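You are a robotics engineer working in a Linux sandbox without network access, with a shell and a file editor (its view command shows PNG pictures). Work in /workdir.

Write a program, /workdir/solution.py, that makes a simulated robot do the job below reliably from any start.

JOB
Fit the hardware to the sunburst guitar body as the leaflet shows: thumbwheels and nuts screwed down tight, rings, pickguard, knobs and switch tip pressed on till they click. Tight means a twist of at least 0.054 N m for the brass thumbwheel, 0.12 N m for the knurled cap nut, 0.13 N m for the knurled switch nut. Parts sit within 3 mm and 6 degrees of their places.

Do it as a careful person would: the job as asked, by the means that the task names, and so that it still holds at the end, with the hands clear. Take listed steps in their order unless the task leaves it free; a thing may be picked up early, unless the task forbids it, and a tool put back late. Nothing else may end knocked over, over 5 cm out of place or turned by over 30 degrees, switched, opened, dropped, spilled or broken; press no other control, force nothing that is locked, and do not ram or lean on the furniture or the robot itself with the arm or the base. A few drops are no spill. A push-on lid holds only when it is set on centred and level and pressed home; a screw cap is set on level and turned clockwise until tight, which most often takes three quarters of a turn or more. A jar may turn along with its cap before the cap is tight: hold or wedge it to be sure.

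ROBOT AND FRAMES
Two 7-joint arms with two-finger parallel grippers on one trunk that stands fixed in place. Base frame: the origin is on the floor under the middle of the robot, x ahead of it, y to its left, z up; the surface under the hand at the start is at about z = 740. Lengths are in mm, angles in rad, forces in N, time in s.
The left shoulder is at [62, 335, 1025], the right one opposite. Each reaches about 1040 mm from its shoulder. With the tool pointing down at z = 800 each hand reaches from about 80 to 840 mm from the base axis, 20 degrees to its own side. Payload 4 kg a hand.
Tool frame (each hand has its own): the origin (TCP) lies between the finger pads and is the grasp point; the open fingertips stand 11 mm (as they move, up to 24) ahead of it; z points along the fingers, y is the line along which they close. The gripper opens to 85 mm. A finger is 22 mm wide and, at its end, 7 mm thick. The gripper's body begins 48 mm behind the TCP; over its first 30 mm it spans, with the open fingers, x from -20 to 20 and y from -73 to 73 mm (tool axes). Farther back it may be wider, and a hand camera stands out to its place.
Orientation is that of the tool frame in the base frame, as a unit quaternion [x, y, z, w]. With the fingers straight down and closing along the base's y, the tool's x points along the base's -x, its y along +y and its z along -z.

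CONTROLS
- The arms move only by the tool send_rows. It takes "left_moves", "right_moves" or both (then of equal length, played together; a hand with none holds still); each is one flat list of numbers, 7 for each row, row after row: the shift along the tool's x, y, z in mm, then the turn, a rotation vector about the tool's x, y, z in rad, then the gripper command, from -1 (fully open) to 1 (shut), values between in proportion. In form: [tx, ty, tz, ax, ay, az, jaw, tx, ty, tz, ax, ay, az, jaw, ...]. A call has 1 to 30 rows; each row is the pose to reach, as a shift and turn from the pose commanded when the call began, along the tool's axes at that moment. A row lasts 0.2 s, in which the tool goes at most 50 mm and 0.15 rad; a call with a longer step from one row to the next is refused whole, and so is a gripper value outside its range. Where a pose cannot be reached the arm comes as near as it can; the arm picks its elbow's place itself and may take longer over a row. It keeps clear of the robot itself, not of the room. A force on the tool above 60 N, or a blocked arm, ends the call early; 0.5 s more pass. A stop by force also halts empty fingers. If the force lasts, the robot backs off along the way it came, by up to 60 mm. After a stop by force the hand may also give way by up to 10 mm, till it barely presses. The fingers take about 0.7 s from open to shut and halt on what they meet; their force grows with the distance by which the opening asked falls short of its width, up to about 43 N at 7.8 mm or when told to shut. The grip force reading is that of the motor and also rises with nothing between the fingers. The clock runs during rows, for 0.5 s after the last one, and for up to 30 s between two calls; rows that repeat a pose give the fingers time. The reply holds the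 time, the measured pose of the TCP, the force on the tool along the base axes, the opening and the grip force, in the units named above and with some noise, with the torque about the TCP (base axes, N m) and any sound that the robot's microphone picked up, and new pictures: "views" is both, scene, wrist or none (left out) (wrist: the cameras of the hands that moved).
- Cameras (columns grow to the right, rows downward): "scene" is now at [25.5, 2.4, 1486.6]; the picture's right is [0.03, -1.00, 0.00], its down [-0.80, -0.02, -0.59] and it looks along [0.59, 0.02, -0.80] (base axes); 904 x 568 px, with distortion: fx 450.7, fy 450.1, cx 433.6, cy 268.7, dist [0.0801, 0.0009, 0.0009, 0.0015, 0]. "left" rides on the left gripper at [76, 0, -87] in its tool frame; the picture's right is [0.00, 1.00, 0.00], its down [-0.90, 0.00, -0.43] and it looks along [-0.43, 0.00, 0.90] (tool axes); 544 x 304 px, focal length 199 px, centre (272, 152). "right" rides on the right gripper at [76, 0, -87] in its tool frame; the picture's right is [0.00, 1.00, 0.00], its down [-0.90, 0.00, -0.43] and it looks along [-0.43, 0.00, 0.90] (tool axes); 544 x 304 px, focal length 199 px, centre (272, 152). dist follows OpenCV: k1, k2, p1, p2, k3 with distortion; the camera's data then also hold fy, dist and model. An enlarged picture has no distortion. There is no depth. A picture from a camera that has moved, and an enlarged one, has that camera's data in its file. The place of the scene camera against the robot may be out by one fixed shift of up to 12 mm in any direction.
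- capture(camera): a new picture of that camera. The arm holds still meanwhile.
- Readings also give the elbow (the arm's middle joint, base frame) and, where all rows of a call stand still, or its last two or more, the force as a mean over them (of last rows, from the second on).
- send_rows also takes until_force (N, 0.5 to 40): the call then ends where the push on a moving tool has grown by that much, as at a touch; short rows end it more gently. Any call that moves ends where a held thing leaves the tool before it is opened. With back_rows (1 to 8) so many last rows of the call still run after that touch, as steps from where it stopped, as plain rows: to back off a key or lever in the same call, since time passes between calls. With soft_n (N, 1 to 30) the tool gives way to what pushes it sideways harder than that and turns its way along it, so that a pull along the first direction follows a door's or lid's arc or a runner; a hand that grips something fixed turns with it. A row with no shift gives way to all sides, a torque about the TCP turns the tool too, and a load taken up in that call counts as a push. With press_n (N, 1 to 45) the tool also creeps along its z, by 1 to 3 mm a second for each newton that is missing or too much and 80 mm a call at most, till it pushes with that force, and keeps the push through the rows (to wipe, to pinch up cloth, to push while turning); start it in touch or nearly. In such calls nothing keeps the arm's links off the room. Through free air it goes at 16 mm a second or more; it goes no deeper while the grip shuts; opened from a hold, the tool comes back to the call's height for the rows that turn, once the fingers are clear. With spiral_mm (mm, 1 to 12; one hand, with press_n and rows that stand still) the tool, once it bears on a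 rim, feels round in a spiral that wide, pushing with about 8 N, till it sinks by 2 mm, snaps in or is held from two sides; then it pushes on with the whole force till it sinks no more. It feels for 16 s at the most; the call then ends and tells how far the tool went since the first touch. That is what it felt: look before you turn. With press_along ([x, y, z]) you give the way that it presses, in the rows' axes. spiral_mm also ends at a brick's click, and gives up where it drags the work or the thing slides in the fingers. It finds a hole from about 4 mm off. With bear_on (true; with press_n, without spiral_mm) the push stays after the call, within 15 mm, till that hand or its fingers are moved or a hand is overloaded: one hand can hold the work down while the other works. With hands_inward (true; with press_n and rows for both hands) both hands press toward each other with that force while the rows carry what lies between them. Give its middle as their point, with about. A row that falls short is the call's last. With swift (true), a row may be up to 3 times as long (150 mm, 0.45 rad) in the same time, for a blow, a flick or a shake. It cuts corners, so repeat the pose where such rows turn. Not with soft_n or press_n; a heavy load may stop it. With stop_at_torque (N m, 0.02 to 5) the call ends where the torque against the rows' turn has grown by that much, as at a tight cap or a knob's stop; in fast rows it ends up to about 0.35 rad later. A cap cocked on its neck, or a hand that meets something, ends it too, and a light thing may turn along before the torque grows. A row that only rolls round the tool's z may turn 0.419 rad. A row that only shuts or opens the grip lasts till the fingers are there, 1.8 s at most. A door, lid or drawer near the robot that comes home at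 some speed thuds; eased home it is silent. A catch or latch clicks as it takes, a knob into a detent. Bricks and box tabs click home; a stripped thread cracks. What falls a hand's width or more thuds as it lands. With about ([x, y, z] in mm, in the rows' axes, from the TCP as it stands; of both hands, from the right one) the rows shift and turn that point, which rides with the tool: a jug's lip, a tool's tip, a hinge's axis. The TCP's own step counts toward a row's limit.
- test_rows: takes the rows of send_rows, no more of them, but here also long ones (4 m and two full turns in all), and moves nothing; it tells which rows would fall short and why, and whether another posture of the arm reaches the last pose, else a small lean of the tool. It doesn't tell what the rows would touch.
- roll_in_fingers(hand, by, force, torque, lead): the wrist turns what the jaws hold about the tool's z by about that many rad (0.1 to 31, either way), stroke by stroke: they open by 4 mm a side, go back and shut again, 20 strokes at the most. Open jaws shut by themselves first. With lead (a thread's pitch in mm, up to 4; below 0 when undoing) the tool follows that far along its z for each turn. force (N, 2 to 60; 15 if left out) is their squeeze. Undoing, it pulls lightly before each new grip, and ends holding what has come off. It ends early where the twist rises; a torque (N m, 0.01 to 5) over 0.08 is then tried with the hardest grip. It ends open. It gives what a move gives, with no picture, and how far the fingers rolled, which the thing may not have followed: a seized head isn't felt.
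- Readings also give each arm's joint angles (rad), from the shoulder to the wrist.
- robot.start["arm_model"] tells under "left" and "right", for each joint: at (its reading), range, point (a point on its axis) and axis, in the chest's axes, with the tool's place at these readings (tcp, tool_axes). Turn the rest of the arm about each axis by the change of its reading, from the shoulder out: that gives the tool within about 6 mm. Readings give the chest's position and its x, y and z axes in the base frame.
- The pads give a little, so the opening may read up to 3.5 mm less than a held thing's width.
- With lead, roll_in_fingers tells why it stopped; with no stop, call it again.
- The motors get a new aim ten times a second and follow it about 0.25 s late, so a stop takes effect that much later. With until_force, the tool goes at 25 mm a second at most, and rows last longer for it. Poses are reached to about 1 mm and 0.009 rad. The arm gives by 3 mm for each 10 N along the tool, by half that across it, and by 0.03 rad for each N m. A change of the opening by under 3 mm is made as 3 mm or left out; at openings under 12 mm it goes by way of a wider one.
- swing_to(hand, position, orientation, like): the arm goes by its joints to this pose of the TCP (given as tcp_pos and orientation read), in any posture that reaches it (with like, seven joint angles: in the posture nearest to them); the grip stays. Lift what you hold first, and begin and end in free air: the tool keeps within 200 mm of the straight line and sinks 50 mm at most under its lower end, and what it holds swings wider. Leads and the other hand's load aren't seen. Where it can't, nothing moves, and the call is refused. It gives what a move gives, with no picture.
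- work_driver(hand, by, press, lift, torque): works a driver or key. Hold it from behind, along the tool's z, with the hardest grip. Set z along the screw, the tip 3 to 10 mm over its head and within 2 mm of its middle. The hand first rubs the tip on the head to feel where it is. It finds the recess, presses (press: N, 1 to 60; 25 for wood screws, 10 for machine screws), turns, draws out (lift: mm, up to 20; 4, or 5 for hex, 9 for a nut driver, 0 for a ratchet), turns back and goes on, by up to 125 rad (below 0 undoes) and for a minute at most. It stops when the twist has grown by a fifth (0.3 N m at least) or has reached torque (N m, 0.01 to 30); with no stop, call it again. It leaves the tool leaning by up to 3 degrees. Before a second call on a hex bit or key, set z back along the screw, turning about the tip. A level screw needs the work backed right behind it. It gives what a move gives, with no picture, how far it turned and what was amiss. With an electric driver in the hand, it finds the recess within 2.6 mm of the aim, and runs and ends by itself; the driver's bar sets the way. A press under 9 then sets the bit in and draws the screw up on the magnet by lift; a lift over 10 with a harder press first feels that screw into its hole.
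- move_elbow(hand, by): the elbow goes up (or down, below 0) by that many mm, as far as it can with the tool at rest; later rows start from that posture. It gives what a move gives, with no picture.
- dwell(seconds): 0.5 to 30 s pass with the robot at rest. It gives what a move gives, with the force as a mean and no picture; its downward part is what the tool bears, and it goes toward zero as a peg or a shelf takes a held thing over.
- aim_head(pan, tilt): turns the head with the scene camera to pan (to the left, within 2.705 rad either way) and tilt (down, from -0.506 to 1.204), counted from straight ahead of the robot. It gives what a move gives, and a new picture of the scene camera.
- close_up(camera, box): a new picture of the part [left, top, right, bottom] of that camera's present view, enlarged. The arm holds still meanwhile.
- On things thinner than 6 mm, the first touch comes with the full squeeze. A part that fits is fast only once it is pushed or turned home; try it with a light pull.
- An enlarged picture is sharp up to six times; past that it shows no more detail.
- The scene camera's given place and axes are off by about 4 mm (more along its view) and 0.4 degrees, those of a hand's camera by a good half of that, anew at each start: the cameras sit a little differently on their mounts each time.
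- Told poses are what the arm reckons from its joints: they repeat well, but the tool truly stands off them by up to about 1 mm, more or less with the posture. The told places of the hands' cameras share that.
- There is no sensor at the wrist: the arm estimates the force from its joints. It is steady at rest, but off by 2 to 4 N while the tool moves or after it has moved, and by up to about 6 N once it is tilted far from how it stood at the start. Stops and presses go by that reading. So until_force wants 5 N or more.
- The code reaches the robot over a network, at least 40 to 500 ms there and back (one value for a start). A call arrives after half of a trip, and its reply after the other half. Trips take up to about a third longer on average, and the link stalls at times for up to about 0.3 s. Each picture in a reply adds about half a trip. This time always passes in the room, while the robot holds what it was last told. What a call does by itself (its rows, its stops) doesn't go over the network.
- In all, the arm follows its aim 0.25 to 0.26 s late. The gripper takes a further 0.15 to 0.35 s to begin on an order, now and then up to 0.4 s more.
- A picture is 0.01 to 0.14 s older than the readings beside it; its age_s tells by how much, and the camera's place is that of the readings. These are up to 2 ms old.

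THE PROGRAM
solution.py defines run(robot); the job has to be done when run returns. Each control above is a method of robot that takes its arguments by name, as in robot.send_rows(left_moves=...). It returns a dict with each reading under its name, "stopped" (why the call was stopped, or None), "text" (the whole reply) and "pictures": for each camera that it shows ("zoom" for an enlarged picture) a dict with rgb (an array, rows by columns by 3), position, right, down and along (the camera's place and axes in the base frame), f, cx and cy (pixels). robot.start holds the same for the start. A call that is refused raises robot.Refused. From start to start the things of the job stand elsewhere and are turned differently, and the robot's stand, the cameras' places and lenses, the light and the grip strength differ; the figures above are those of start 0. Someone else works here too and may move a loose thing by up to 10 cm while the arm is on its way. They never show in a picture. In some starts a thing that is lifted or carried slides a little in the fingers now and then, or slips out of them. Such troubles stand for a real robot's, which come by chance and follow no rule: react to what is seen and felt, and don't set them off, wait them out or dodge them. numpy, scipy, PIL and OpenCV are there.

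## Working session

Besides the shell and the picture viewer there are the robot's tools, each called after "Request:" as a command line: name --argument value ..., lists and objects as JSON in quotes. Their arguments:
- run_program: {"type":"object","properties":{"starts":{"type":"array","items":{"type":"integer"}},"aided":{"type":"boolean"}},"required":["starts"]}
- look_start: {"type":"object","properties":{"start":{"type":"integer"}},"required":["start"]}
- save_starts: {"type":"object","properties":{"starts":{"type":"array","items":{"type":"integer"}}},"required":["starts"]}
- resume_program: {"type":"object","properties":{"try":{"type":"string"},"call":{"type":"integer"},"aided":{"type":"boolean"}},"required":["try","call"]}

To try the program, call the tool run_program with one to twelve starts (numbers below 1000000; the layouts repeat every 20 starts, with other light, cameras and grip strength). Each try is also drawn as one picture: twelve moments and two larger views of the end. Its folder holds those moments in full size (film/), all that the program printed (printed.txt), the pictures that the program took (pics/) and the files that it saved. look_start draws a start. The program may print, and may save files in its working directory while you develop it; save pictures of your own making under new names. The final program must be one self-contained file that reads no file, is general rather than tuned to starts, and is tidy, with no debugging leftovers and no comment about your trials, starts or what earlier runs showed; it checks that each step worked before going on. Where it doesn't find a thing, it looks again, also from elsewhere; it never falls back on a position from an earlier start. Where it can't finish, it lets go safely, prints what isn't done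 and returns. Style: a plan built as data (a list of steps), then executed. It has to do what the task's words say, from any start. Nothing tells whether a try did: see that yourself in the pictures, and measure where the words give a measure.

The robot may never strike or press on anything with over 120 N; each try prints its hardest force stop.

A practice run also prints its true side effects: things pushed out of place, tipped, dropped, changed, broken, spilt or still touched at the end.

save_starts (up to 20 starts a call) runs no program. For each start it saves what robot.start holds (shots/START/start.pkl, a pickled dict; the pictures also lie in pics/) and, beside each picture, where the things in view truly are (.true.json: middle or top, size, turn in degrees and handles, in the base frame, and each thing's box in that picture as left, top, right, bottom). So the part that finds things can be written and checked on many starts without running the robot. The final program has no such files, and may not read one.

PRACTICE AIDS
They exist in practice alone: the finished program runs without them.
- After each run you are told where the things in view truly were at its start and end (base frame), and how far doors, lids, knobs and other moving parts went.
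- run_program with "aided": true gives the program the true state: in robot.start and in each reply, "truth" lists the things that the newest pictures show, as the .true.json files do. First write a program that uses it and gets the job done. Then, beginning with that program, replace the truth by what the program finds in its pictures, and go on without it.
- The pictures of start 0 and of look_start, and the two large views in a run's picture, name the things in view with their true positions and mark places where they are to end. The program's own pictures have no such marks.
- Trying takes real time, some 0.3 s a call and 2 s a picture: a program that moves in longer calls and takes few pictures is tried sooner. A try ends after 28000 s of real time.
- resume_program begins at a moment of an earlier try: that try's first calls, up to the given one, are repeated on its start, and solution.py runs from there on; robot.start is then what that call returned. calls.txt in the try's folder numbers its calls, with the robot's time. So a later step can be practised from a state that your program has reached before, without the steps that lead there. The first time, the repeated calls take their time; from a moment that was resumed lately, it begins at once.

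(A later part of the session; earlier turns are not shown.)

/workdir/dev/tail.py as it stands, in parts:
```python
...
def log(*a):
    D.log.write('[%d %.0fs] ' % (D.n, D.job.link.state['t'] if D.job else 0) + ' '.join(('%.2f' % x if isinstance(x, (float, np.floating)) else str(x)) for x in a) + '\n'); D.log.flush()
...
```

Request:
run_program --starts '[1,2,3,5,6,8,11,13,15,17,18,19]' --aided true

```text
start 1: the program ran to its end; ended at 2380 s after 884 calls; force stops 0; side effects: none; picture: runs/019_start1/film.png
truly, at the start (base frame, mm): chrome pickup middle [486.0, 269.0, 760.0], turned -88.0 degrees; chrome pickup middle [488.0, 151.0, 760.0], turned 92.0 degrees; saddle bridge middle [651.0, -500.0, 755.0], turned -179.0 degrees; tailpiece bar middle [812.0, -436.0, 750.0], turned -103.0 degrees; switch washer middle [610.0, -425.0, 756.0], turned -90.0 degrees; pickup ring middle [624.0, 277.0, 752.0], turned 2.0 degrees; pickup ring middle [603.0, 182.0, 752.0], turned -88.0 degrees; black pickguard middle [713.0, 227.0, 757.0], turned -88.0 degrees; brass thumbwheel middle [550.0, -470.0, 757.0], turned -90.0 degrees; knurled cap nut middle [456.0, -420.0, 754.0], turned 160.0 degrees; brass thumbwheel middle [550.0, -415.0, 757.0], turned -90.0 degrees; knurled cap nut middle [576.0, -636.0, 746.0], turned 59.0 degrees; gold volume knob middle [499.0, -511.0, 756.0], turned -167.0 degrees; gold volume knob middle [713.0, -399.0, 756.0], turned 101.0 degrees; black tone knob middle [692.0, -582.0, 748.0], turned -67.0 degrees; knurled switch nut middle [610.0, -480.0, 758.0], turned -90.0 degrees
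truly, at the end (base frame, mm): chrome pickup middle [602.0, -104.0, 786.0], turned -90.0 degrees; chrome pickup middle [602.0, -197.0, 786.0], turned -90.0 degrees; saddle bridge middle [602.0, -50.0, 799.0], turned -90.0 degrees; tailpiece bar middle [602.0, 1.0, 793.0], turned -90.0 degrees; switch washer middle [687.0, -265.0, 786.0], turned -54.0 degrees; pickup ring middle [601.0, -197.0, 789.0], turned -91.0 degrees; pickup ring middle [602.0, -103.0, 789.0], turned -90.0 degrees; black pickguard middle [525.0, -196.0, 793.0], turned -90.0 degrees; brass thumbwheel middle [639.0, -50.0, 790.0], turned -65.0 degrees; knurled cap nut middle [561.0, 1.0, 805.0], turned 158.0 degrees; brass thumbwheel middle [565.0, -49.0, 790.0], turned -46.0 degrees; knurled cap nut middle [643.0, 0.0, 805.0], turned 93.0 degrees; gold volume knob middle [504.0, -85.0, 795.0], turned -120.0 degrees; gold volume knob middle [489.0, -29.0, 795.0], turned 142.0 degrees; black tone knob middle [501.0, 27.0, 795.0], turned -53.0 degrees; knurled switch nut middle [687.0, -266.0, 790.0], turned -78.0 degrees
pickguard: the fingers did not close on the pickguard
switch tip: the switch tip slipped from the fingers

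start 2: the program ran to its end; ended at 1640 s after 600 calls; force stops 0; side effects: none; picture: runs/019_start2/film.png
truly, at the start (base frame, mm): chrome pickup middle [408.0, 346.0, 760.0], turned -84.0 degrees; chrome pickup middle [544.0, 456.0, 757.0], turned -160.0 degrees; saddle bridge middle [782.0, -367.0, 747.0], turned 18.0 degrees; tailpiece bar middle [675.0, -509.0, 746.0], turned -60.0 degrees; switch washer middle [560.0, -325.0, 756.0], turned -90.0 degrees; pickup ring middle [558.0, 328.0, 752.0], turned 36.0 degrees; pickup ring middle [422.0, 448.0, 749.0], turned -179.0 degrees; black pickguard middle [653.0, 336.0, 757.0], turned -86.0 degrees; brass thumbwheel middle [500.0, -370.0, 757.0], turned -90.0 degrees; knurled cap nut middle [699.0, -269.0, 746.0], turned -35.0 degrees; brass thumbwheel middle [500.0, -315.0, 757.0], turned -90.0 degrees; knurled cap nut middle [367.0, -234.0, 746.0], turned 104.0 degrees; gold volume knob middle [681.0, -313.0, 756.0], turned 40.0 degrees; gold volume knob middle [414.0, -352.0, 756.0], turned -179.0 degrees; black tone knob middle [455.0, -528.0, 748.0], turned 124.0 degrees; knurled switch nut middle [560.0, -380.0, 758.0], turned -90.0 degrees
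truly, at the end (base frame, mm): chrome pickup middle [552.0, -2.0, 786.0], turned -90.0 degrees; chrome pickup middle [553.0, -97.0, 786.0], turned 90.0 degrees; saddle bridge middle [552.0, 52.0, 799.0], turned -89.0 degrees; tailpiece bar middle [552.0, 101.0, 793.0], turned 90.0 degrees; switch washer middle [560.0, -325.0, 756.0], turned -90.0 degrees; pickup ring middle [552.0, -2.0, 789.0], turned -90.0 degrees; pickup ring middle [553.0, -96.0, 789.0], turned 90.0 degrees; black pickguard middle [618.0, 334.0, 755.0], turned -84.0 degrees; knurled cap nut middle [593.0, 102.0, 805.0], turned 47.0 degrees; brass thumbwheel middle [515.0, 51.0, 790.0], turned -35.0 degrees; knurled cap nut middle [511.0, 101.0, 805.0], turned 123.0 degrees; gold volume knob middle [681.0, -313.0, 756.0], turned 40.0 degrees; gold volume knob middle [414.0, -352.0, 756.0], turned -179.0 degrees; black tone knob middle [455.0, -528.0, 748.0], turned 124.0 degrees; knurled switch nut middle [560.0, -380.0, 758.0], turned -90.0 degrees; switch tip middle [736.0, -268.0, 749.0], turned 87.0 degrees
pickguard: the fingers did not close on the pickguard
pickguard: the fingers did not close on the pickguard
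pickguard: no way to take hold of the pickguard
pickguard: no way to take hold of the pickguard
pickguard: no way to take hold of the pickguard
pickguard: no way to take hold of the pickguard
pickguard: no way to take hold of the pickguard
pickguard: no way to take hold of the pickguard
pickguard: no way to take hold of the pickguard
pickguard: no way to take hold of the pickguard
pickguard: no way to take hold of the pickguard
pickguard: no way to take hold of the pickguard
pickguard: no way to take hold of the pickguard
pickguard: no way to take hold of the pickguard
Stopped: the pickguard could not be fitted. Not fitted: pickguard, black knob, gold knob, gold knob, switch washer, switch nut, switch tip.

start 3: the program ran to its end; ended at 2990 s after 1126 calls; force stops 0; side effects: none; picture: runs/019_start3/film.png
truly, at the start (base frame, mm): chrome pickup middle [399.0, 412.0, 760.0], turned 77.0 degrees; chrome pickup middle [544.0, 500.0, 752.0], turned 84.0 degrees; saddle bridge middle [337.0, -496.0, 747.0], turned 78.0 degrees; tailpiece bar middle [560.0, -432.0, 751.0], turned 36.0 degrees; switch washer middle [460.0, -275.0, 756.0], turned -90.0 degrees; pickup ring middle [711.0, 323.0, 744.0], turned -91.0 degrees; pickup ring middle [677.0, 450.0, 744.0], turned 162.0 degrees; black pickguard middle [576.0, 372.0, 757.0], turned -90.0 degrees; brass thumbwheel middle [400.0, -320.0, 757.0], turned -90.0 degrees; knurled cap nut middle [456.0, -458.0, 746.0], turned 135.0 degrees; brass thumbwheel middle [400.0, -265.0, 757.0], turned -90.0 degrees; knurled cap nut middle [297.0, -440.0, 746.0], turned -117.0 degrees; gold volume knob middle [311.0, -394.0, 756.0], turned 110.0 degrees; gold volume knob middle [396.0,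 -374.0, 756.0], turned -85.0 degrees; black tone knob middle [653.0, -279.0, 748.0], turned 97.0 degrees; knurled switch nut middle [460.0, -330.0, 758.0], turned -90.0 degrees
truly, at the end (base frame, mm): chrome pickup middle [451.0, 46.0, 786.0], turned 89.0 degrees; chrome pickup middle [451.0, -48.0, 786.0], turned 90.0 degrees; saddle bridge middle [451.0, 100.0, 799.0], turned -90.0 degrees; tailpiece bar middle [450.0, 150.0, 793.0], turned 89.0 degrees; switch washer middle [537.0, -116.0, 786.0], turned -61.0 degrees; pickup ring middle [451.0, 46.0, 789.0], turned -90.0 degrees; pickup ring middle [450.0, -48.0, 789.0], turned 90.0 degrees; black pickguard middle [374.0, -46.0, 793.0], turned -90.0 degrees; brass thumbwheel middle [414.0, 100.0, 790.0], turned -52.0 degrees; knurled cap nut middle [492.0, 150.0, 805.0], turned -139.0 degrees; brass thumbwheel middle [488.0, 100.0, 790.0], turned -69.0 degrees; knurled cap nut middle [410.0, 150.0, 805.0], turned -51.0 degrees; gold volume knob middle [338.0, 121.0, 795.0], turned -98.0 degrees; gold volume knob middle [353.0, 65.0, 795.0], turned -9.0 degrees; black tone knob middle [350.0, 177.0, 795.0], turned 126.0 degrees; knurled switch nut middle [536.0, -116.0, 790.0], turned -76.0 degrees
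pickup ring: the pickup ring slipped from the fingers
pickguard: the fingers did not close on the pickguard
pickguard: the fingers did not close on the pickguard
pickguard: no way to take hold of the pickguard
pickguard: no way to take hold of the pickguard
pickguard: no way to take hold of the pickguard
pickguard: no way to take hold of the pickguard
pickguard: no way to take hold of the pickguard
pickguard: the fingers did not close on the pickguard
pickguard: no way to take hold of the pickguard
switch tip: no room for the right hand
switch tip: no room for the right hand
switch tip: the fingers met something over the switch tip
switch tip: no room for the right hand
switch tip: the fingers met something over the switch tip
switch tip: the fingers did not close on the switch tip
switch tip: the switch tip is no longer where it was
switch tip: the fingers did not close on the switch tip
switch tip: the switch tip is no longer where it was
switch tip: the fingers did not close on the switch tip
switch tip: the fingers did not close on the switch tip
switch tip: the fingers did not close on the switch tip
switch tip: no way to take hold of the switch tip
Stopped: the switch tip could not be fitted. Not fitted: switch tip.

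start 5: the program ran to its end; ended at 2454 s after 879 calls; force stops 0; side effects: none; picture: runs/019_start5/film.png
truly, at the start (base frame, mm): chrome pickup middle [545.0, 255.0, 760.0], turned 143.0 degrees; chrome pickup middle [547.0, 346.0, 757.0], turned -133.0 degrees; saddle bridge middle [653.0, -627.0, 747.0], turned -84.0 degrees; tailpiece bar middle [724.0, -396.0, 753.0], turned -127.0 degrees; switch washer middle [560.0, -425.0, 756.0], turned -90.0 degrees; pickup ring middle [818.0, 178.0, 744.0], turned 101.0 degrees; pickup ring middle [437.0, 171.0, 752.0], turned -107.0 degrees; black pickguard middle [676.0, 222.0, 757.0], turned -90.0 degrees; brass thumbwheel middle [500.0, -470.0, 757.0], turned -90.0 degrees; knurled cap nut middle [536.0, -636.0, 746.0], turned 31.0 degrees; brass thumbwheel middle [500.0, -415.0, 757.0], turned -90.0 degrees; knurled cap nut middle [771.0, -593.0, 746.0], turned 98.0 degrees; gold volume knob middle [828.0, -472.0, 748.0], turned -171.0 degrees; gold volume knob middle [387.0, -506.0, 751.0], turned 141.0 degrees; black tone knob middle [826.0, -375.0, 748.0], turned -90.0 degrees; knurled switch nut middle [560.0, -480.0, 758.0], turned -90.0 degrees
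truly, at the end (base frame, mm): chrome pickup middle [551.0, -104.0, 786.0], turned 90.0 degrees; chrome pickup middle [552.0, -198.0, 786.0], turned 90.0 degrees; saddle bridge middle [550.0, -50.0, 799.0], turned -90.0 degrees; tailpiece bar middle [550.0, 0.0, 793.0], turned 90.0 degrees; switch washer middle [638.0, -265.0, 786.0], turned -126.0 degrees; pickup ring middle [552.0, -198.0, 789.0], turned 91.0 degrees; pickup ring middle [551.0, -104.0, 789.0], turned 90.0 degrees; black pickguard middle [475.0, -197.0, 793.0], turned -90.0 degrees; brass thumbwheel middle [588.0, -50.0, 790.0], turned -27.0 degrees; knurled cap nut middle [509.0, 0.0, 805.0], turned 55.0 degrees; brass thumbwheel middle [514.0, -50.0, 790.0], turned -28.0 degrees; knurled cap nut middle [591.0, 0.0, 805.0], turned -130.0 degrees; gold volume knob middle [438.0, -31.0, 795.0], turned 69.0 degrees; gold volume knob middle [453.0, -86.0, 795.0], turned -126.0 degrees; black tone knob middle [449.0, 26.0, 795.0], turned 174.0 degrees; knurled switch nut middle [638.0, -265.0, 790.0], turned -96.0 degrees
pickguard: the fingers did not close on the pickguard
switch washer: the fingers did not close on the switch washer
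switch washer: the fingers did not close on the switch washer
switch washer: the fingers did not close on the switch washer

start 6: the program ran to its end; ended at 1830 s after 616 calls; force stops 0; side effects: none; picture: runs/019_start6/film.png
truly, at the start (base frame, mm): chrome pickup middle [410.0, 308.0, 760.0], turned -147.0 degrees; chrome pickup middle [496.0, 167.0, 758.0], turned 92.0 degrees; saddle bridge middle [407.0, -365.0, 755.0], turned -39.0 degrees; tailpiece bar middle [830.0, -366.0, 746.0], turned 154.0 degrees; switch washer middle [560.0, -375.0, 756.0], turned -90.0 degrees; pickup ring middle [439.0, 413.0, 744.0], turned 107.0 degrees; pickup ring middle [560.0, 276.0, 752.0], turned 146.0 degrees; black pickguard middle [676.0, 272.0, 757.0], turned -90.0 degrees; brass thumbwheel middle [500.0, -420.0, 757.0], turned -90.0 degrees; knurled cap nut middle [495.0, -590.0, 746.0], turned -7.0 degrees; brass thumbwheel middle [500.0, -365.0, 757.0], turned -90.0 degrees; knurled cap nut middle [662.0, -422.0, 754.0], turned 55.0 degrees; gold volume knob middle [548.0, -587.0, 748.0], turned 87.0 degrees; gold volume knob middle [391.0, -442.0, 752.0], turned -170.0 degrees; black tone knob middle [652.0, -576.0, 748.0], turned -4.0 degrees; knurled switch nut middle [560.0, -430.0, 758.0], turned -90.0 degrees
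truly, at the end (base frame, mm): chrome pickup middle [553.0, -53.0, 786.0], turned 90.0 degrees; chrome pickup middle [553.0, -148.0, 786.0], turned 90.0 degrees; saddle bridge middle [553.0, 1.0, 799.0], turned 90.0 degrees; tailpiece bar middle [552.0, 51.0, 793.0], turned -90.0 degrees; switch washer middle [561.0, -375.0, 756.0], turned -90.0 degrees; pickup ring middle [553.0, -147.0, 789.0], turned 90.0 degrees; pickup ring middle [553.0, -53.0, 789.0], turned 90.0 degrees; black pickguard middle [632.0, 272.0, 754.0], turned -91.0 degrees; brass thumbwheel middle [589.0, 1.0, 790.0], turned -53.0 degrees; knurled cap nut middle [593.0, 51.0, 805.0], turned 11.0 degrees; brass thumbwheel middle [515.0, 1.0, 790.0], turned -52.0 degrees; knurled cap nut middle [511.0, 51.0, 805.0], turned 43.0 degrees; gold volume knob middle [548.0, -587.0, 748.0], turned 87.0 degrees; gold volume knob middle [391.0, -441.0, 752.0], turned -170.0 degrees; black tone knob middle [652.0, -576.0, 748.0], turned -4.0 degrees; knurled switch nut middle [561.0, -430.0, 758.0], turned -90.0 degrees
pickup: the fingers met something over the pickup
pickup: the fingers met something over the pickup
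pickguard: the fingers did not close on the pickguard
pickguard: the fingers did not close on the pickguard
pickguard: no way to take hold of the pickguard
pickguard: no way to take hold of the pickguard
pickguard: no way to take hold of the pickguard
pickguard: no way to take hold of the pickguard
pickguard: no way to take hold of the pickguard
pickguard: no way to take hold of the pickguard
pickguard: no way to take hold of the pickguard
pickguard: no way to take hold of the pickguard
pickguard: no way to take hold of the pickguard
pickguard: no way to take hold of the pickguard
pickguard: no way to take hold of the pickguard
pickguard: no way to take hold of the pickguard
Stopped: the pickguard could not be fitted. Not fitted: pickguard, black knob, gold knob, gold knob, switch washer, switch nut, switch tip.

start 8: the program ran to its end; ended at 1700 s after 603 calls; force stops 0; side effects: none; picture: runs/019_start8/film.png
truly, at the start (base frame, mm): chrome pickup middle [459.0, 361.0, 760.0], turned 82.0 degrees; chrome pickup middle [437.0, 191.0, 760.0], turned -17.0 degrees; saddle bridge middle [464.0, -575.0, 747.0], turned 51.0 degrees; tailpiece bar middle [612.0, -390.0, 754.0], turned 7.0 degrees; switch washer middle [560.0, -375.0, 756.0], turned -90.0 degrees; pickup ring middle [551.0, 233.0, 752.0], turned 102.0 degrees; pickup ring middle [615.0, 404.0, 744.0], turned 81.0 degrees; black pickguard middle [676.0, 272.0, 757.0], turned -90.0 degrees; brass thumbwheel middle [500.0, -420.0, 757.0], turned -90.0 degrees; knurled cap nut middle [839.0, -388.0, 746.0], turned -20.0 degrees; brass thumbwheel middle [500.0, -365.0, 757.0], turned -90.0 degrees; knurled cap nut middle [671.0, -486.0, 754.0], turned -53.0 degrees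; gold volume knob middle [741.0, -562.0, 748.0], turned -110.0 degrees; gold volume knob middle [440.0, -466.0, 756.0], turned 165.0 degrees; black tone knob middle [537.0, -530.0, 748.0], turned 86.0 degrees; knurled switch nut middle [560.0, -430.0, 758.0], turned -90.0 degrees
truly, at the end (base frame, mm): chrome pickup middle [552.0, -53.0, 786.0], turned 90.0 degrees; chrome pickup middle [553.0, -148.0, 786.0], turned -90.0 degrees; saddle bridge middle [552.0, 1.0, 799.0], turned -90.0 degrees; tailpiece bar middle [552.0, 50.0, 793.0], turned 90.0 degrees; switch washer middle [560.0, -375.0, 756.0], turned -90.0 degrees; pickup ring middle [553.0, -147.0, 789.0], turned 90.0 degrees; pickup ring middle [552.0, -53.0, 789.0], turned 90.0 degrees; black pickguard middle [639.0, 272.0, 755.0], turned -90.0 degrees; brass thumbwheel middle [589.0, 1.0, 790.0], turned -53.0 degrees; knurled cap nut middle [592.0, 51.0, 805.0], turned -139.0 degrees; brass thumbwheel middle [515.0, 0.0, 790.0], turned -40.0 degrees; knurled cap nut middle [510.0, 50.0, 805.0], turned -19.0 degrees; gold volume knob middle [741.0, -562.0, 748.0], turned -110.0 degrees; gold volume knob middle [440.0, -466.0, 756.0], turned 165.0 degrees; black tone knob middle [537.0, -530.0, 748.0], turned 86.0 degrees; knurled switch nut middle [560.0, -430.0, 758.0], turned -90.0 degrees
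pickguard: the fingers did not close on the pickguard
pickguard: the fingers did not close on the pickguard
pickguard: no way to take hold of the pickguard
pickguard: no way to take hold of the pickguard
pickguard: no way to take hold of the pickguard
pickguard: no way to take hold of the pickguard
pickguard: no way to take hold of the pickguard
pickguard: no way to take hold of the pickguard
pickguard: no way to take hold of the pickguard
pickguard: no way to take hold of the pickguard
pickguard: no way to take hold of the pickguard
pickguard: no way to take hold of the pickguard
pickguard: no way to take hold of the pickguard
pickguard: no way to take hold of the pickguard
Stopped: the pickguard could not be fitted. Not fitted: pickguard, black knob, gold knob, gold knob, switch washer, switch nut, switch tip.

start 11: the program ran to its end; ended at 1569 s after 616 calls; force stops 0; side effects: none; picture: runs/019_start11/film.png
truly, at the start (base frame, mm): chrome pickup middle [299.0, 487.0, 757.0], turned 64.0 degrees; chrome pickup middle [370.0, 373.0, 760.0], turned 5.0 degrees; saddle bridge middle [466.0, -448.0, 747.0], turned 104.0 degrees; tailpiece bar middle [587.0, -362.0, 754.0], turned -1.0 degrees; switch washer middle [460.0, -275.0, 756.0], turned -90.0 degrees; pickup ring middle [460.0, 503.0, 749.0], turned 5.0 degrees; pickup ring middle [459.0, 304.0, 752.0], turned -107.0 degrees; black pickguard middle [576.0, 372.0, 757.0], turned -90.0 degrees; brass thumbwheel middle [400.0, -320.0, 757.0], turned -90.0 degrees; knurled cap nut middle [346.0, -482.0, 746.0], turned -77.0 degrees; brass thumbwheel middle [400.0, -265.0, 757.0], turned -90.0 degrees; knurled cap nut middle [684.0, -329.0, 746.0], turned 45.0 degrees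; gold volume knob middle [301.0, -274.0, 756.0], turned 75.0 degrees; gold volume knob middle [266.0, -97.0, 748.0], turned -121.0 degrees; black tone knob middle [388.0, -465.0, 748.0], turned -15.0 degrees; knurled switch nut middle [460.0, -330.0, 758.0], turned -90.0 degrees
truly, at the end (base frame, mm): chrome pickup middle [452.0, -47.0, 786.0], turned -89.0 degrees; chrome pickup middle [453.0, 46.0, 786.0], turned -90.0 degrees; saddle bridge middle [452.0, 100.0, 799.0], turned -89.0 degrees; tailpiece bar middle [451.0, 150.0, 793.0], turned 90.0 degrees; switch washer middle [460.0, -275.0, 756.0], turned -90.0 degrees; pickup ring middle [453.0, -47.0, 789.0], turned -90.0 degrees; pickup ring middle [452.0, 47.0, 789.0], turned -90.0 degrees; black pickguard middle [527.0, 365.0, 753.0], turned -85.0 degrees; brass thumbwheel middle [415.0, 100.0, 790.0], turned -44.0 degrees; knurled cap nut middle [411.0, 150.0, 805.0], turned 61.0 degrees; brass thumbwheel middle [489.0, 101.0, 790.0], turned -36.0 degrees; knurled cap nut middle [493.0, 151.0, 805.0], turned 110.0 degrees; gold volume knob middle [301.0, -274.0, 756.0], turned 74.0 degrees; gold volume knob middle [266.0, -97.0, 748.0], turned -121.0 degrees; black tone knob middle [388.0, -465.0, 748.0], turned -15.0 degrees; knurled switch nut middle [460.0, -330.0, 758.0], turned -90.0 degrees
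pickguard: the fingers did not close on the pickguard
pickguard: the fingers did not close on the pickguard
pickguard: no way to take hold of the pickguard
pickguard: the fingers did not close on the pickguard
pickguard: the pickguard slipped from the fingers
pickguard: no way to take hold of the pickguard
pickguard: no way to take hold of the pickguard
pickguard: no way to take hold of the pickguard
pickguard: no way to take hold of the pickguard
pickguard: no way to take hold of the pickguard
pickguard: no way to take hold of the pickguard
pickguard: no way to take hold of the pickguard
pickguard: no way to take hold of the pickguard
pickguard: no way to take hold of the pickguard
Stopped: the pickguard could not be fitted. Not fitted: pickguard, black knob, gold knob, gold knob, switch washer, switch nut, switch tip.

start 13: the program ran to its end; ended at 2013 s after 877 calls; force stops 0; side effects: none; picture: runs/019_start13/film.png
truly, at the start (base frame, mm): chrome pickup middle [302.0, 259.0, 760.0], turned 149.0 degrees; chrome pickup middle [482.0, 408.0, 752.0], turned 104.0 degrees; saddle bridge middle [278.0, -333.0, 747.0], turned 178.0 degrees; tailpiece bar middle [585.0, -400.0, 754.0], turned 0.0 degrees; switch washer middle [460.0, -375.0, 756.0], turned -90.0 degrees; pickup ring middle [465.0, 320.0, 752.0], turned -90.0 degrees; pickup ring middle [362.0, 410.0, 744.0], turned 80.0 degrees; black pickguard middle [576.0, 272.0, 757.0], turned -90.0 degrees; brass thumbwheel middle [400.0, -420.0, 757.0], turned -90.0 degrees; knurled cap nut middle [651.0, -360.0, 746.0], turned -58.0 degrees; brass thumbwheel middle [400.0, -365.0, 757.0], turned -90.0 degrees; knurled cap nut middle [267.0, -408.0, 746.0], turned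 43.0 degrees; gold volume knob middle [291.0, -509.0, 752.0], turned -73.0 degrees; gold volume knob middle [705.0, -443.0, 748.0], turned 151.0 degrees; black tone knob middle [345.0, -537.0, 748.0], turned 73.0 degrees; knurled switch nut middle [460.0, -430.0, 758.0], turned -90.0 degrees
truly, at the end (base frame, mm): chrome pickup middle [450.0, -53.0, 786.0], turned -89.0 degrees; chrome pickup middle [452.0, -148.0, 786.0], turned 92.0 degrees; saddle bridge middle [448.0, 1.0, 799.0], turned -88.0 degrees; tailpiece bar middle [447.0, 51.0, 793.0], turned 91.0 degrees; switch washer middle [460.0, -375.0, 756.0], turned -90.0 degrees; pickup ring middle [450.0, -53.0, 789.0], turned -88.0 degrees; pickup ring middle [453.0, -147.0, 789.0], turned -89.0 degrees; black pickguard middle [376.0, -149.0, 793.0], turned -88.0 degrees; brass thumbwheel middle [411.0, 0.0, 790.0], turned -49.0 degrees; knurled cap nut middle [488.0, 52.0, 805.0], turned -169.0 degrees; brass thumbwheel middle [485.0, 2.0, 790.0], turned -49.0 degrees; knurled cap nut middle [406.0, 49.0, 805.0], turned -172.0 degrees; gold volume knob middle [290.0, -509.0, 752.0], turned -73.0 degrees; gold volume knob middle [705.0, -443.0, 748.0], turned 151.0 degrees; black tone knob middle [348.0, -536.0, 748.0], turned 82.0 degrees; knurled switch nut middle [460.0, -430.0, 758.0], turned -90.0 degrees
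black knob: the seat of the black knob is not to be seen
black knob: the seat of the black knob is not to be seen
black knob: the seat of the black knob is not to be seen
black knob: the seat of the black knob is not to be seen
black knob: the seat of the black knob is not to be seen
black knob: the seat of the black knob is not to be seen
black knob: the seat of the black knob is not to be seen
black knob: the seat of the black knob is not to be seen
black knob: the seat of the black knob is not to be seen
black knob: the seat of the black knob is not to be seen
black knob: the seat of the black knob is not to be seen
black knob: the seat of the black knob is not to be seen
black knob: the seat of the black knob is not to be seen
black knob: the seat of the black knob is not to be seen
Stopped: the black knob could not be fitted. Not fitted: black knob, gold knob, gold knob, switch washer, switch nut, switch tip.

start 15: the program ran to its end; ended at 1800 s after 535 calls; force stops 0; side effects: none; picture: runs/019_start15/film.png
truly, at the start (base frame, mm): chrome pickup middle [631.0, 213.0, 760.0], turned 180.0 degrees; chrome pickup middle [601.0, 352.0, 756.0], turned -164.0 degrees; saddle bridge middle [832.0, -403.0, 747.0], turned -5.0 degrees; tailpiece bar middle [655.0, -605.0, 746.0], turned -131.0 degrees; switch washer middle [660.0, -425.0, 756.0], turned -90.0 degrees; pickup ring middle [694.0, 365.0, 744.0], turned -103.0 degrees; pickup ring middle [861.0, 166.0, 748.0], turned 37.0 degrees; black pickguard middle [776.0, 222.0, 757.0], turned -90.0 degrees; brass thumbwheel middle [600.0, -470.0, 757.0], turned -90.0 degrees; knurled cap nut middle [758.0, -531.0, 754.0], turned 18.0 degrees; brass thumbwheel middle [600.0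, -415.0, 757.0], turned -90.0 degrees; knurled cap nut middle [492.0, -643.0, 746.0], turned -35.0 degrees; gold volume knob middle [564.0, -610.0, 748.0], turned -68.0 degrees; gold volume knob middle [550.0, -566.0, 753.0], turned -179.0 degrees; black tone knob middle [480.0, -407.0, 748.0], turned 79.0 degrees; knurled switch nut middle [660.0, -480.0, 758.0], turned -90.0 degrees
truly, at the end (base frame, mm): chrome pickup middle [653.0, -103.0, 786.0], turned 90.0 degrees; chrome pickup middle [553.0, 329.0, 759.0], turned -3.0 degrees; saddle bridge middle [652.0, -49.0, 799.0], turned 90.0 degrees; tailpiece bar middle [652.0, 1.0, 793.0], turned -90.0 degrees; switch washer middle [660.0, -425.0, 756.0], turned -90.0 degrees; pickup ring middle [694.0, 365.0, 744.0], turned -103.0 degrees; pickup ring middle [861.0, 166.0, 748.0], turned 37.0 degrees; black pickguard middle [776.0, 222.0, 757.0], turned -90.0 degrees; brass thumbwheel middle [689.0, -49.0, 790.0], turned -59.0 degrees; knurled cap nut middle [610.0, 1.0, 805.0], turned 40.0 degrees; brass thumbwheel middle [615.0, -49.0, 790.0], turned -14.0 degrees; knurled cap nut middle [692.0, 1.0, 805.0], turned -3.0 degrees; gold volume knob middle [564.0, -610.0, 748.0], turned -68.0 degrees; gold volume knob middle [550.0, -566.0, 753.0], turned -179.0 degrees; black tone knob middle [480.0, -407.0, 748.0], turned 79.0 degrees; knurled switch nut middle [660.0, -480.0, 758.0], turned -90.0 degrees
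pickup: the pickup slipped from the fingers
pickup: no way to take hold of the pickup
pickup: no way to take hold of the pickup
pickup: no way to take hold of the pickup
pickup: no way to take hold of the pickup
pickup: no way to take hold of the pickup
pickup: no way to take hold of the pickup
pickup: no way to take hold of the pickup
pickup: no way to take hold of the pickup
pickup: no way to take hold of the pickup
pickup: no way to take hold of the pickup
pickup: no way to take hold of the pickup
pickup: no way to take hold of the pickup
pickup: no way to take hold of the pickup
Stopped: the pickup could not be fitted. Not fitted: pickup, pickup ring, pickup ring, pickguard, black knob, gold knob, gold knob, switch washer, switch nut, switch tip.

start 17: the program ran to its end; ended at 2735 s after 1026 calls; force stops 0; side effects: none; picture: runs/019_start17/film.png
truly, at the start (base frame, mm): chrome pickup middle [602.0, 300.0, 760.0], turned -15.0 degrees; chrome pickup middle [513.0, 274.0, 760.0], turned 0.0 degrees; saddle bridge middle [689.0, -372.0, 747.0], turned 86.0 degrees; tailpiece bar middle [747.0, -560.0, 754.0], turned 77.0 degrees; switch washer middle [669.0, -429.0, 756.0], turned -91.0 degrees; pickup ring middle [703.0, 341.0, 750.0], turned 14.0 degrees; pickup ring middle [658.0, 125.0, 751.0], turned 87.0 degrees; black pickguard middle [780.0, 224.0, 757.0], turned -89.0 degrees; brass thumbwheel middle [608.0, -473.0, 757.0], turned -91.0 degrees; knurled cap nut middle [826.0, -451.0, 754.0], turned -17.0 degrees; brass thumbwheel middle [609.0, -418.0, 757.0], turned -91.0 degrees; knurled cap nut middle [734.0, -421.0, 754.0], turned -72.0 degrees; gold volume knob middle [570.0, -536.0, 756.0], turned -14.0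 degrees; gold volume knob middle [664.0, -628.0, 748.0], turned -49.0 degrees; black tone knob middle [485.0, -421.0, 748.0], turned -50.0 degrees; knurled switch nut middle [668.0, -484.0, 758.0], turned -91.0 degrees
truly, at the end (base frame, mm): chrome pickup middle [652.0, -104.0, 786.0], turned -89.0 degrees; chrome pickup middle [652.0, -197.0, 786.0], turned -90.0 degrees; saddle bridge middle [651.0, -49.0, 799.0], turned 90.0 degrees; tailpiece bar middle [649.0, 0.0, 793.0], turned 91.0 degrees; switch washer middle [808.0, -86.0, 744.0], turned 132.0 degrees; pickup ring middle [651.0, -104.0, 789.0], turned -89.0 degrees; pickup ring middle [652.0, -198.0, 789.0], turned -90.0 degrees; black pickguard middle [576.0, -198.0, 793.0], turned -89.0 degrees; brass thumbwheel middle [613.0, -50.0, 790.0], turned -20.0 degrees; knurled cap nut middle [691.0, 1.0, 805.0], turned -24.0 degrees; brass thumbwheel middle [687.0, -49.0, 790.0], turned -64.0 degrees; knurled cap nut middle [609.0, 0.0, 805.0], turned -67.0 degrees; gold volume knob middle [553.0, -87.0, 795.0], turned 38.0 degrees; gold volume knob middle [537.0, -31.0, 795.0], turned 7.0 degrees; black tone knob middle [548.0, 25.0, 795.0], turned -50.0 degrees; knurled switch nut middle [668.0, -484.0, 758.0], turned -91.0 degrees
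thumbwheel: the thumbwheel slipped from the fingers
bridge: the bridge slipped from the fingers
bridge: the bridge slipped from the fingers
cap nut: the cap nut is no longer where it was
pickguard: no way to take hold of the pickguard
pickguard: no way to take hold of the pickguard
pickguard: no way to take hold of the pickguard
pickguard: no way to take hold of the pickguard
switch washer: the fingers did not close on the switch washer
switch washer: the switch washer slipped from the fingers
switch washer: the switch washer is no longer where it was
switch washer: the switch washer is no longer where it was
switch washer: the switch washer is no longer where it was
switch washer: the switch washer is no longer where it was
switch washer: the switch washer is no longer where it was
switch washer: no way to take hold of the switch washer
switch washer: no way to take hold of the switch washer
switch washer: no way to take hold of the switch washer
switch washer: no way to take hold of the switch washer
switch washer: the switch washer is no longer where it was
switch washer: no way to take hold of the switch washer
switch washer: no way to take hold of the switch washer
Stopped: the switch washer could not be fitted. Not fitted: switch washer, switch nut, switch tip.

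start 18: the program ran to its end; ended at 1694 s after 605 calls; force stops 0; side effects: none; picture: runs/019_start18/film.png
truly, at the start (base frame, mm): chrome pickup middle [470.0, 506.0, 752.0], turned -85.0 degrees; chrome pickup middle [491.0, 301.0, 760.0], turned -73.0 degrees; saddle bridge middle [485.0, -476.0, 747.0], turned 31.0 degrees; tailpiece bar middle [735.0, -390.0, 752.0], turned 68.0 degrees; switch washer middle [560.0, -275.0, 756.0], turned -90.0 degrees; pickup ring middle [784.0, 319.0, 744.0], turned 146.0 degrees; pickup ring middle [588.0, 348.0, 752.0], turned 90.0 degrees; black pickguard middle [676.0, 372.0, 757.0], turned -90.0 degrees; brass thumbwheel middle [500.0, -320.0, 757.0], turned -90.0 degrees; knurled cap nut middle [605.0, -368.0, 754.0], turned 177.0 degrees; brass thumbwheel middle [500.0, -265.0, 757.0], turned -90.0 degrees; knurled cap nut middle [818.0, -241.0, 746.0], turned 111.0 degrees; gold volume knob middle [600.0, -451.0, 748.0], turned -21.0 degrees; gold volume knob middle [369.0, -333.0, 748.0], turned 139.0 degrees; black tone knob middle [425.0, -452.0, 748.0], turned -110.0 degrees; knurled switch nut middle [560.0, -330.0, 758.0], turned -90.0 degrees
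truly, at the end (base frame, mm): chrome pickup middle [552.0, 46.0, 786.0], turned -90.0 degrees; chrome pickup middle [553.0, -48.0, 786.0], turned -90.0 degrees; saddle bridge middle [552.0, 101.0, 799.0], turned 90.0 degrees; tailpiece bar middle [551.0, 150.0, 793.0], turned 90.0 degrees; switch washer middle [560.0, -275.0, 756.0], turned -90.0 degrees; pickup ring middle [553.0, -48.0, 789.0], turned -91.0 degrees; pickup ring middle [552.0, 46.0, 789.0], turned 90.0 degrees; black pickguard middle [719.0, 374.0, 751.0], turned -90.0 degrees; brass thumbwheel middle [589.0, 100.0, 790.0], turned -50.0 degrees; knurled cap nut middle [510.0, 150.0, 805.0], turned -149.0 degrees; brass thumbwheel middle [515.0, 100.0, 790.0], turned -42.0 degrees; knurled cap nut middle [592.0, 150.0, 805.0], turned 28.0 degrees; gold volume knob middle [600.0, -451.0, 748.0], turned -21.0 degrees; gold volume knob middle [369.0, -333.0, 748.0], turned 139.0 degrees; black tone knob middle [425.0, -452.0, 748.0], turned -110.0 degrees; knurled switch nut middle [560.0, -330.0, 758.0], turned -90.0 degrees
pickguard: the fingers did not close on the pickguard
pickguard: the fingers did not close on the pickguard
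pickguard: no way to take hold of the pickguard
pickguard: no way to take hold of the pickguard
pickguard: no way to take hold of the pickguard
pickguard: no way to take hold of the pickguard
pickguard: no way to take hold of the pickguard
pickguard: no way to take hold of the pickguard
pickguard: no way to take hold of the pickguard
pickguard: no way to take hold of the pickguard
pickguard: no way to take hold of the pickguard
pickguard: no way to take hold of the pickguard
pickguard: no way to take hold of the pickguard
pickguard: no way to take hold of the pickguard
Stopped: the pickguard could not be fitted. Not fitted: pickguard, black knob, gold knob, gold knob, switch washer, switch nut, switch tip.

start 19: the program ran to its end; ended at 2581 s after 1008 calls; force stops 0; side effects: none; picture: runs/019_start19/film.png
truly, at the start (base frame, mm): chrome pickup middle [462.0, 507.0, 752.0], turned 119.0 degrees; chrome pickup middle [471.0, 348.0, 760.0], turned 162.0 degrees; saddle bridge middle [463.0, -219.0, 747.0], turned -88.0 degrees; tailpiece bar middle [692.0, -331.0, 754.0], turned -169.0 degrees; switch washer middle [560.0, -275.0, 756.0], turned -90.0 degrees; pickup ring middle [586.0, 399.0, 752.0], turned -43.0 degrees; pickup ring middle [575.0, 302.0, 752.0], turned -74.0 degrees; black pickguard middle [676.0, 372.0, 757.0], turned -90.0 degrees; brass thumbwheel middle [500.0, -320.0, 757.0], turned -90.0 degrees; knurled cap nut middle [458.0, -478.0, 746.0], turned -180.0 degrees; brass thumbwheel middle [500.0, -265.0, 757.0], turned -90.0 degrees; knurled cap nut middle [606.0, -392.0, 754.0], turned 150.0 degrees; gold volume knob middle [387.0, -335.0, 748.0], turned -85.0 degrees; gold volume knob middle [682.0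, -450.0, 748.0], turned -13.0 degrees; black tone knob middle [375.0, -232.0, 748.0], turned -133.0 degrees; knurled switch nut middle [560.0, -330.0, 758.0], turned -90.0 degrees
truly, at the end (base frame, mm): chrome pickup middle [552.0, -48.0, 786.0], turned 90.0 degrees; chrome pickup middle [551.0, 46.0, 786.0], turned 90.0 degrees; saddle bridge middle [552.0, 101.0, 799.0], turned -90.0 degrees; tailpiece bar middle [551.0, 150.0, 793.0], turned -90.0 degrees; switch washer middle [638.0, -115.0, 786.0], turned -64.0 degrees; pickup ring middle [551.0, 46.0, 789.0], turned -90.0 degrees; pickup ring middle [551.0, -48.0, 789.0], turned 89.0 degrees; black pickguard middle [475.0, -47.0, 793.0], turned -90.0 degrees; knurled cap nut middle [592.0, 150.0, 805.0], turned 133.0 degrees; brass thumbwheel middle [588.0, 100.0, 790.0], turned -51.0 degrees; knurled cap nut middle [510.0, 150.0, 805.0], turned 177.0 degrees; gold volume knob middle [453.0, 64.0, 795.0], turned -55.0 degrees; gold volume knob middle [438.0, 120.0, 795.0], turned 47.0 degrees; black tone knob middle [450.0, 176.0, 795.0], turned -105.0 degrees; knurled switch nut middle [637.0, -116.0, 790.0], turned -79.0 degrees; switch tip middle [587.0, -101.0, 790.0], turned -163.0 degrees
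pickguard: the fingers did not close on the pickguard
switch washer: the fingers did not close on the switch washer
switch washer: the fingers did not close on the switch washer
switch tip: the fingers did not close on the switch tip
switch tip: the fingers did not close on the switch tip
switch tip: the fingers did not close on the switch tip
switch tip: the fingers did not close on the switch tip
switch tip: the fingers did not close on the switch tip
switch tip: the fingers did not close on the switch tip
switch tip: the fingers did not close on the switch tip
switch tip: the fingers did not close on the switch tip
switch tip: the switch tip is no longer where it was
switch tip: the fingers did not close on the switch tip
switch tip: the fingers did not close on the switch tip
switch tip: the fingers did not close on the switch tip
switch tip: the fingers did not close on the switch tip
Stopped: the switch tip could not be fitted. Not fitted: switch tip.
```

```bash
cd /workdir/runs; cat > ../dev/step.sh <<'E'
#!/bin/bash
# step.sh run pattern [n]: log lines of the step
awk -v p="$2" '/ STEP /{on=($0 ~ p)} on' /workdir/runs/$1/log.txt | head -${3:-14} | cut -c1-${4:-165}
E
chmod +x ../dev/step.sh; for s in 1 6 11; do echo "== $s"; ../dev/step.sh 019_start$s pickguard 11; done; echo; ../dev/step.sh 019_start5 washer 22
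```

```text
== 1
[480 1331s] STEP pickguard (-74, -49) real 2273
[489 1347s]    locate pickguard [715.7 224.9 757.4] t6 off [ 3. -1.  2.] sup 0.83 7s
[489 1347s]    plan direct left cost 0.65 w 44/4 tips [ 0.  -0.   0.8] pitch 0 pick tilt 6 6s
[492 1359s]    pick shift [-0.59  0.1  -0.04] turn [0. 0. 0.] sup 0.83
[495 1366s] !! TROUBLE the fingers did not close on the pickguard
[503 1383s]    locate pickguard [736.1 225.6 755.2] t0 off [21.  1. -2.] sup 0.84 6s
[503 1383s]    plan direct left cost 0.54 w 44/4 tips [ 0.  -0.   0.8] pitch 0 pick tilt 0 0s
[506 1390s]    pick shift [0.2  0.11 0.15] turn [-0.1  0.  -0.2] sup 0.81
[515 1409s]    insert shift [ 0.12 -0.41 -0.08] turn [-0.  0. -0.] sup 0.74
[516 1409s]    refit_held d [ 0.15 -0.25 -0.  ] turn [-0.   0.   0.3] sup 0.75 2s
[521 1420s]     l until7 [ 528.4 -199.5  815.9] F [-0.9, -0.5, 1.5] w 44.80 el 1166 
== 6
[501 1390s] STEP pickguard (-74, -49) real 2437
[508 1404s]    locate pickguard [678.1 269.8 756.2] t4 off [2. 1. 1.] sup 0.86 8s
[508 1404s]    plan direct left cost 0.46 w 44/4 tips [ 0.  -0.   0.8] pitch 0 pick tilt 4 15s
[511 1416s]    pick shift [0.6  0.15 0.17] turn [-0.1 -0.  -0.1] sup 0.85
[514 1424s] !! TROUBLE the fingers did not close on the pickguard
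[522 1440s]    locate pickguard [654.9 268.1 755.4] t0 off [-23.  -2.  -1.] sup 0.81 8s
[522 1440s]    plan direct left cost 0.40 w 44/4 tips [ 0.  -0.   0.8] pitch 0 pick tilt 0 1s
[525 1447s]    pick shift [-0.67  0.44  0.27] turn [-0.3  0.  -0.1] sup 0.81
[528 1455s]     l  [655.3 268.5 781.6] F [-0.8, -0.4, 1.3] w 0.00 el 1270 ['stop 1 : the held thing left the tool; the commanded pose is']
[528 1455s] !! TROUBLE the fingers did not close on the pickguard
[536 1472s]    locate pickguard [635.  269.4 753.5] t15 off [-20.   1.  -2.] sup 0.88 16s
== 11
[485 1198s] STEP pickguard (-74, -49) real 2158
[492 1208s]    locate pickguard [577.4 369.5 757.1] t6 off [2. 0. 2.] sup 0.75 5s
[492 1208s]    plan direct left cost 0.49 w 44/4 tips [ 0.  -0.   0.8] pitch 0 pick tilt 6 4s
[495 1219s]    pick shift [0.58 0.64 0.11] turn [-0.  -0.  -0.1] sup 0.70
[498 1226s] !! TROUBLE the fingers did not close on the pickguard
[506 1239s]    locate pickguard [557.7 369.  755.3] t0 off [-20.  -1.  -2.] sup 0.73 7s
[506 1239s]    plan direct left cost 0.40 w 44/4 tips [ 0.  -0.   0.8] pitch 0 pick tilt 0 1s
[509 1246s]    pick shift [-1.53  0.81  0.1 ] turn [-0.1  0.   0.1] sup 0.68
[512 1254s] !! TROUBLE the fingers did not close on the pickguard
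[520 1267s]    locate pickguard [544.9 369.4 756.3] t20 off [-13.   0.   1.] sup 0.76 5s
[520 1267s] !! TROUBLE no way to take hold of the pickguard

[689 1916s] STEP switch washer (85.8, -115) real 3284
[696 1928s]    locate switch washer [ 559.8 -425.3  755.5] t0 off [ 3. -0.  0.] sup 0.87 5s
[696 1928s]    plan direct right cost 0.03 w 34/4 tips [ 0.  -0.  -1.3] pitch 0 pick tilt 0 4s
[699 1938s]    pick shift [ 0.08 -0.18 -0.  ] turn [ 0. -0.  0.] sup 0.75
[702 1946s] !! TROUBLE the fingers did not close on the switch washer
[710 1962s]    locate switch washer [ 558.7 -422.6  759.7] t36 off [-1.  3.  4.] sup 0.77 6s
[710 1962s]    plan direct right cost 0.79 w 34/4 tips [0.  8.  1.9] pitch 18 pick tilt 19 3s
[713 1974s]    pick shift [-1.74  1.   -0.06] turn [0. 0. 0.] sup 0.86
[716 1982s] !! TROUBLE the fingers did not close on the switch washer
[724 1998s]    locate switch washer [ 559.9 -423.3  759.2] t38 off [ 1. -1. -0.] sup 0.82 3s
[724 1998s]    plan direct right cost 0.84 w 34/4 tips [-0.  -8.   1.9] pitch 18 pick tilt 20 4s
[727 2011s]    pick shift [-0.38 -1.11 -0.12] turn [0.  0.1 0. ] sup 0.59
[730 2019s] !! TROUBLE the fingers did not close on the switch washer
[739 2039s]    locate switch washer [ 568.5 -428.6  765.4] t90 off [10. -5.  6.] sup 0.49 3s
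[743 2050s]    locate switch washer [ 570.2 -427.8  764. ] t89 off [10. -5.  4.] sup 0.43 9s
[743 2050s]    locate switch nut [ 561.8 -429.2  748.3] t0 off [ 2. -6. -9.] sup 0.46 1s
[743 2050s]    locate cap nut [ 561.4 -429.6  746.7] t5 off [ 1. -7. -7.] sup 0.42 1s
[743 2050s]    plan direct right cost 1.79 w 34/4 tips [-0.  -5.2  7. ] pitch 55 pick tilt 34 25s
[746 2082s]    pick shift [1.18 1.46 0.07] turn [-0. -0. -0.] sup 0.43
[756 2105s]    insert shift [ 2.11  1.87 -0.2 ] turn [-0.  0.  0.] sup 0.49
[757 2105s]    refit_held d [-0.22  0.21  0.  ] turn [0. 0. 0.] sup 0.34 0s
[762 2119s]     r until7 [ 635.4 -278.3  808.5] F [-1.6, -2.7, -0.7] w 31.20 el 1214 
```

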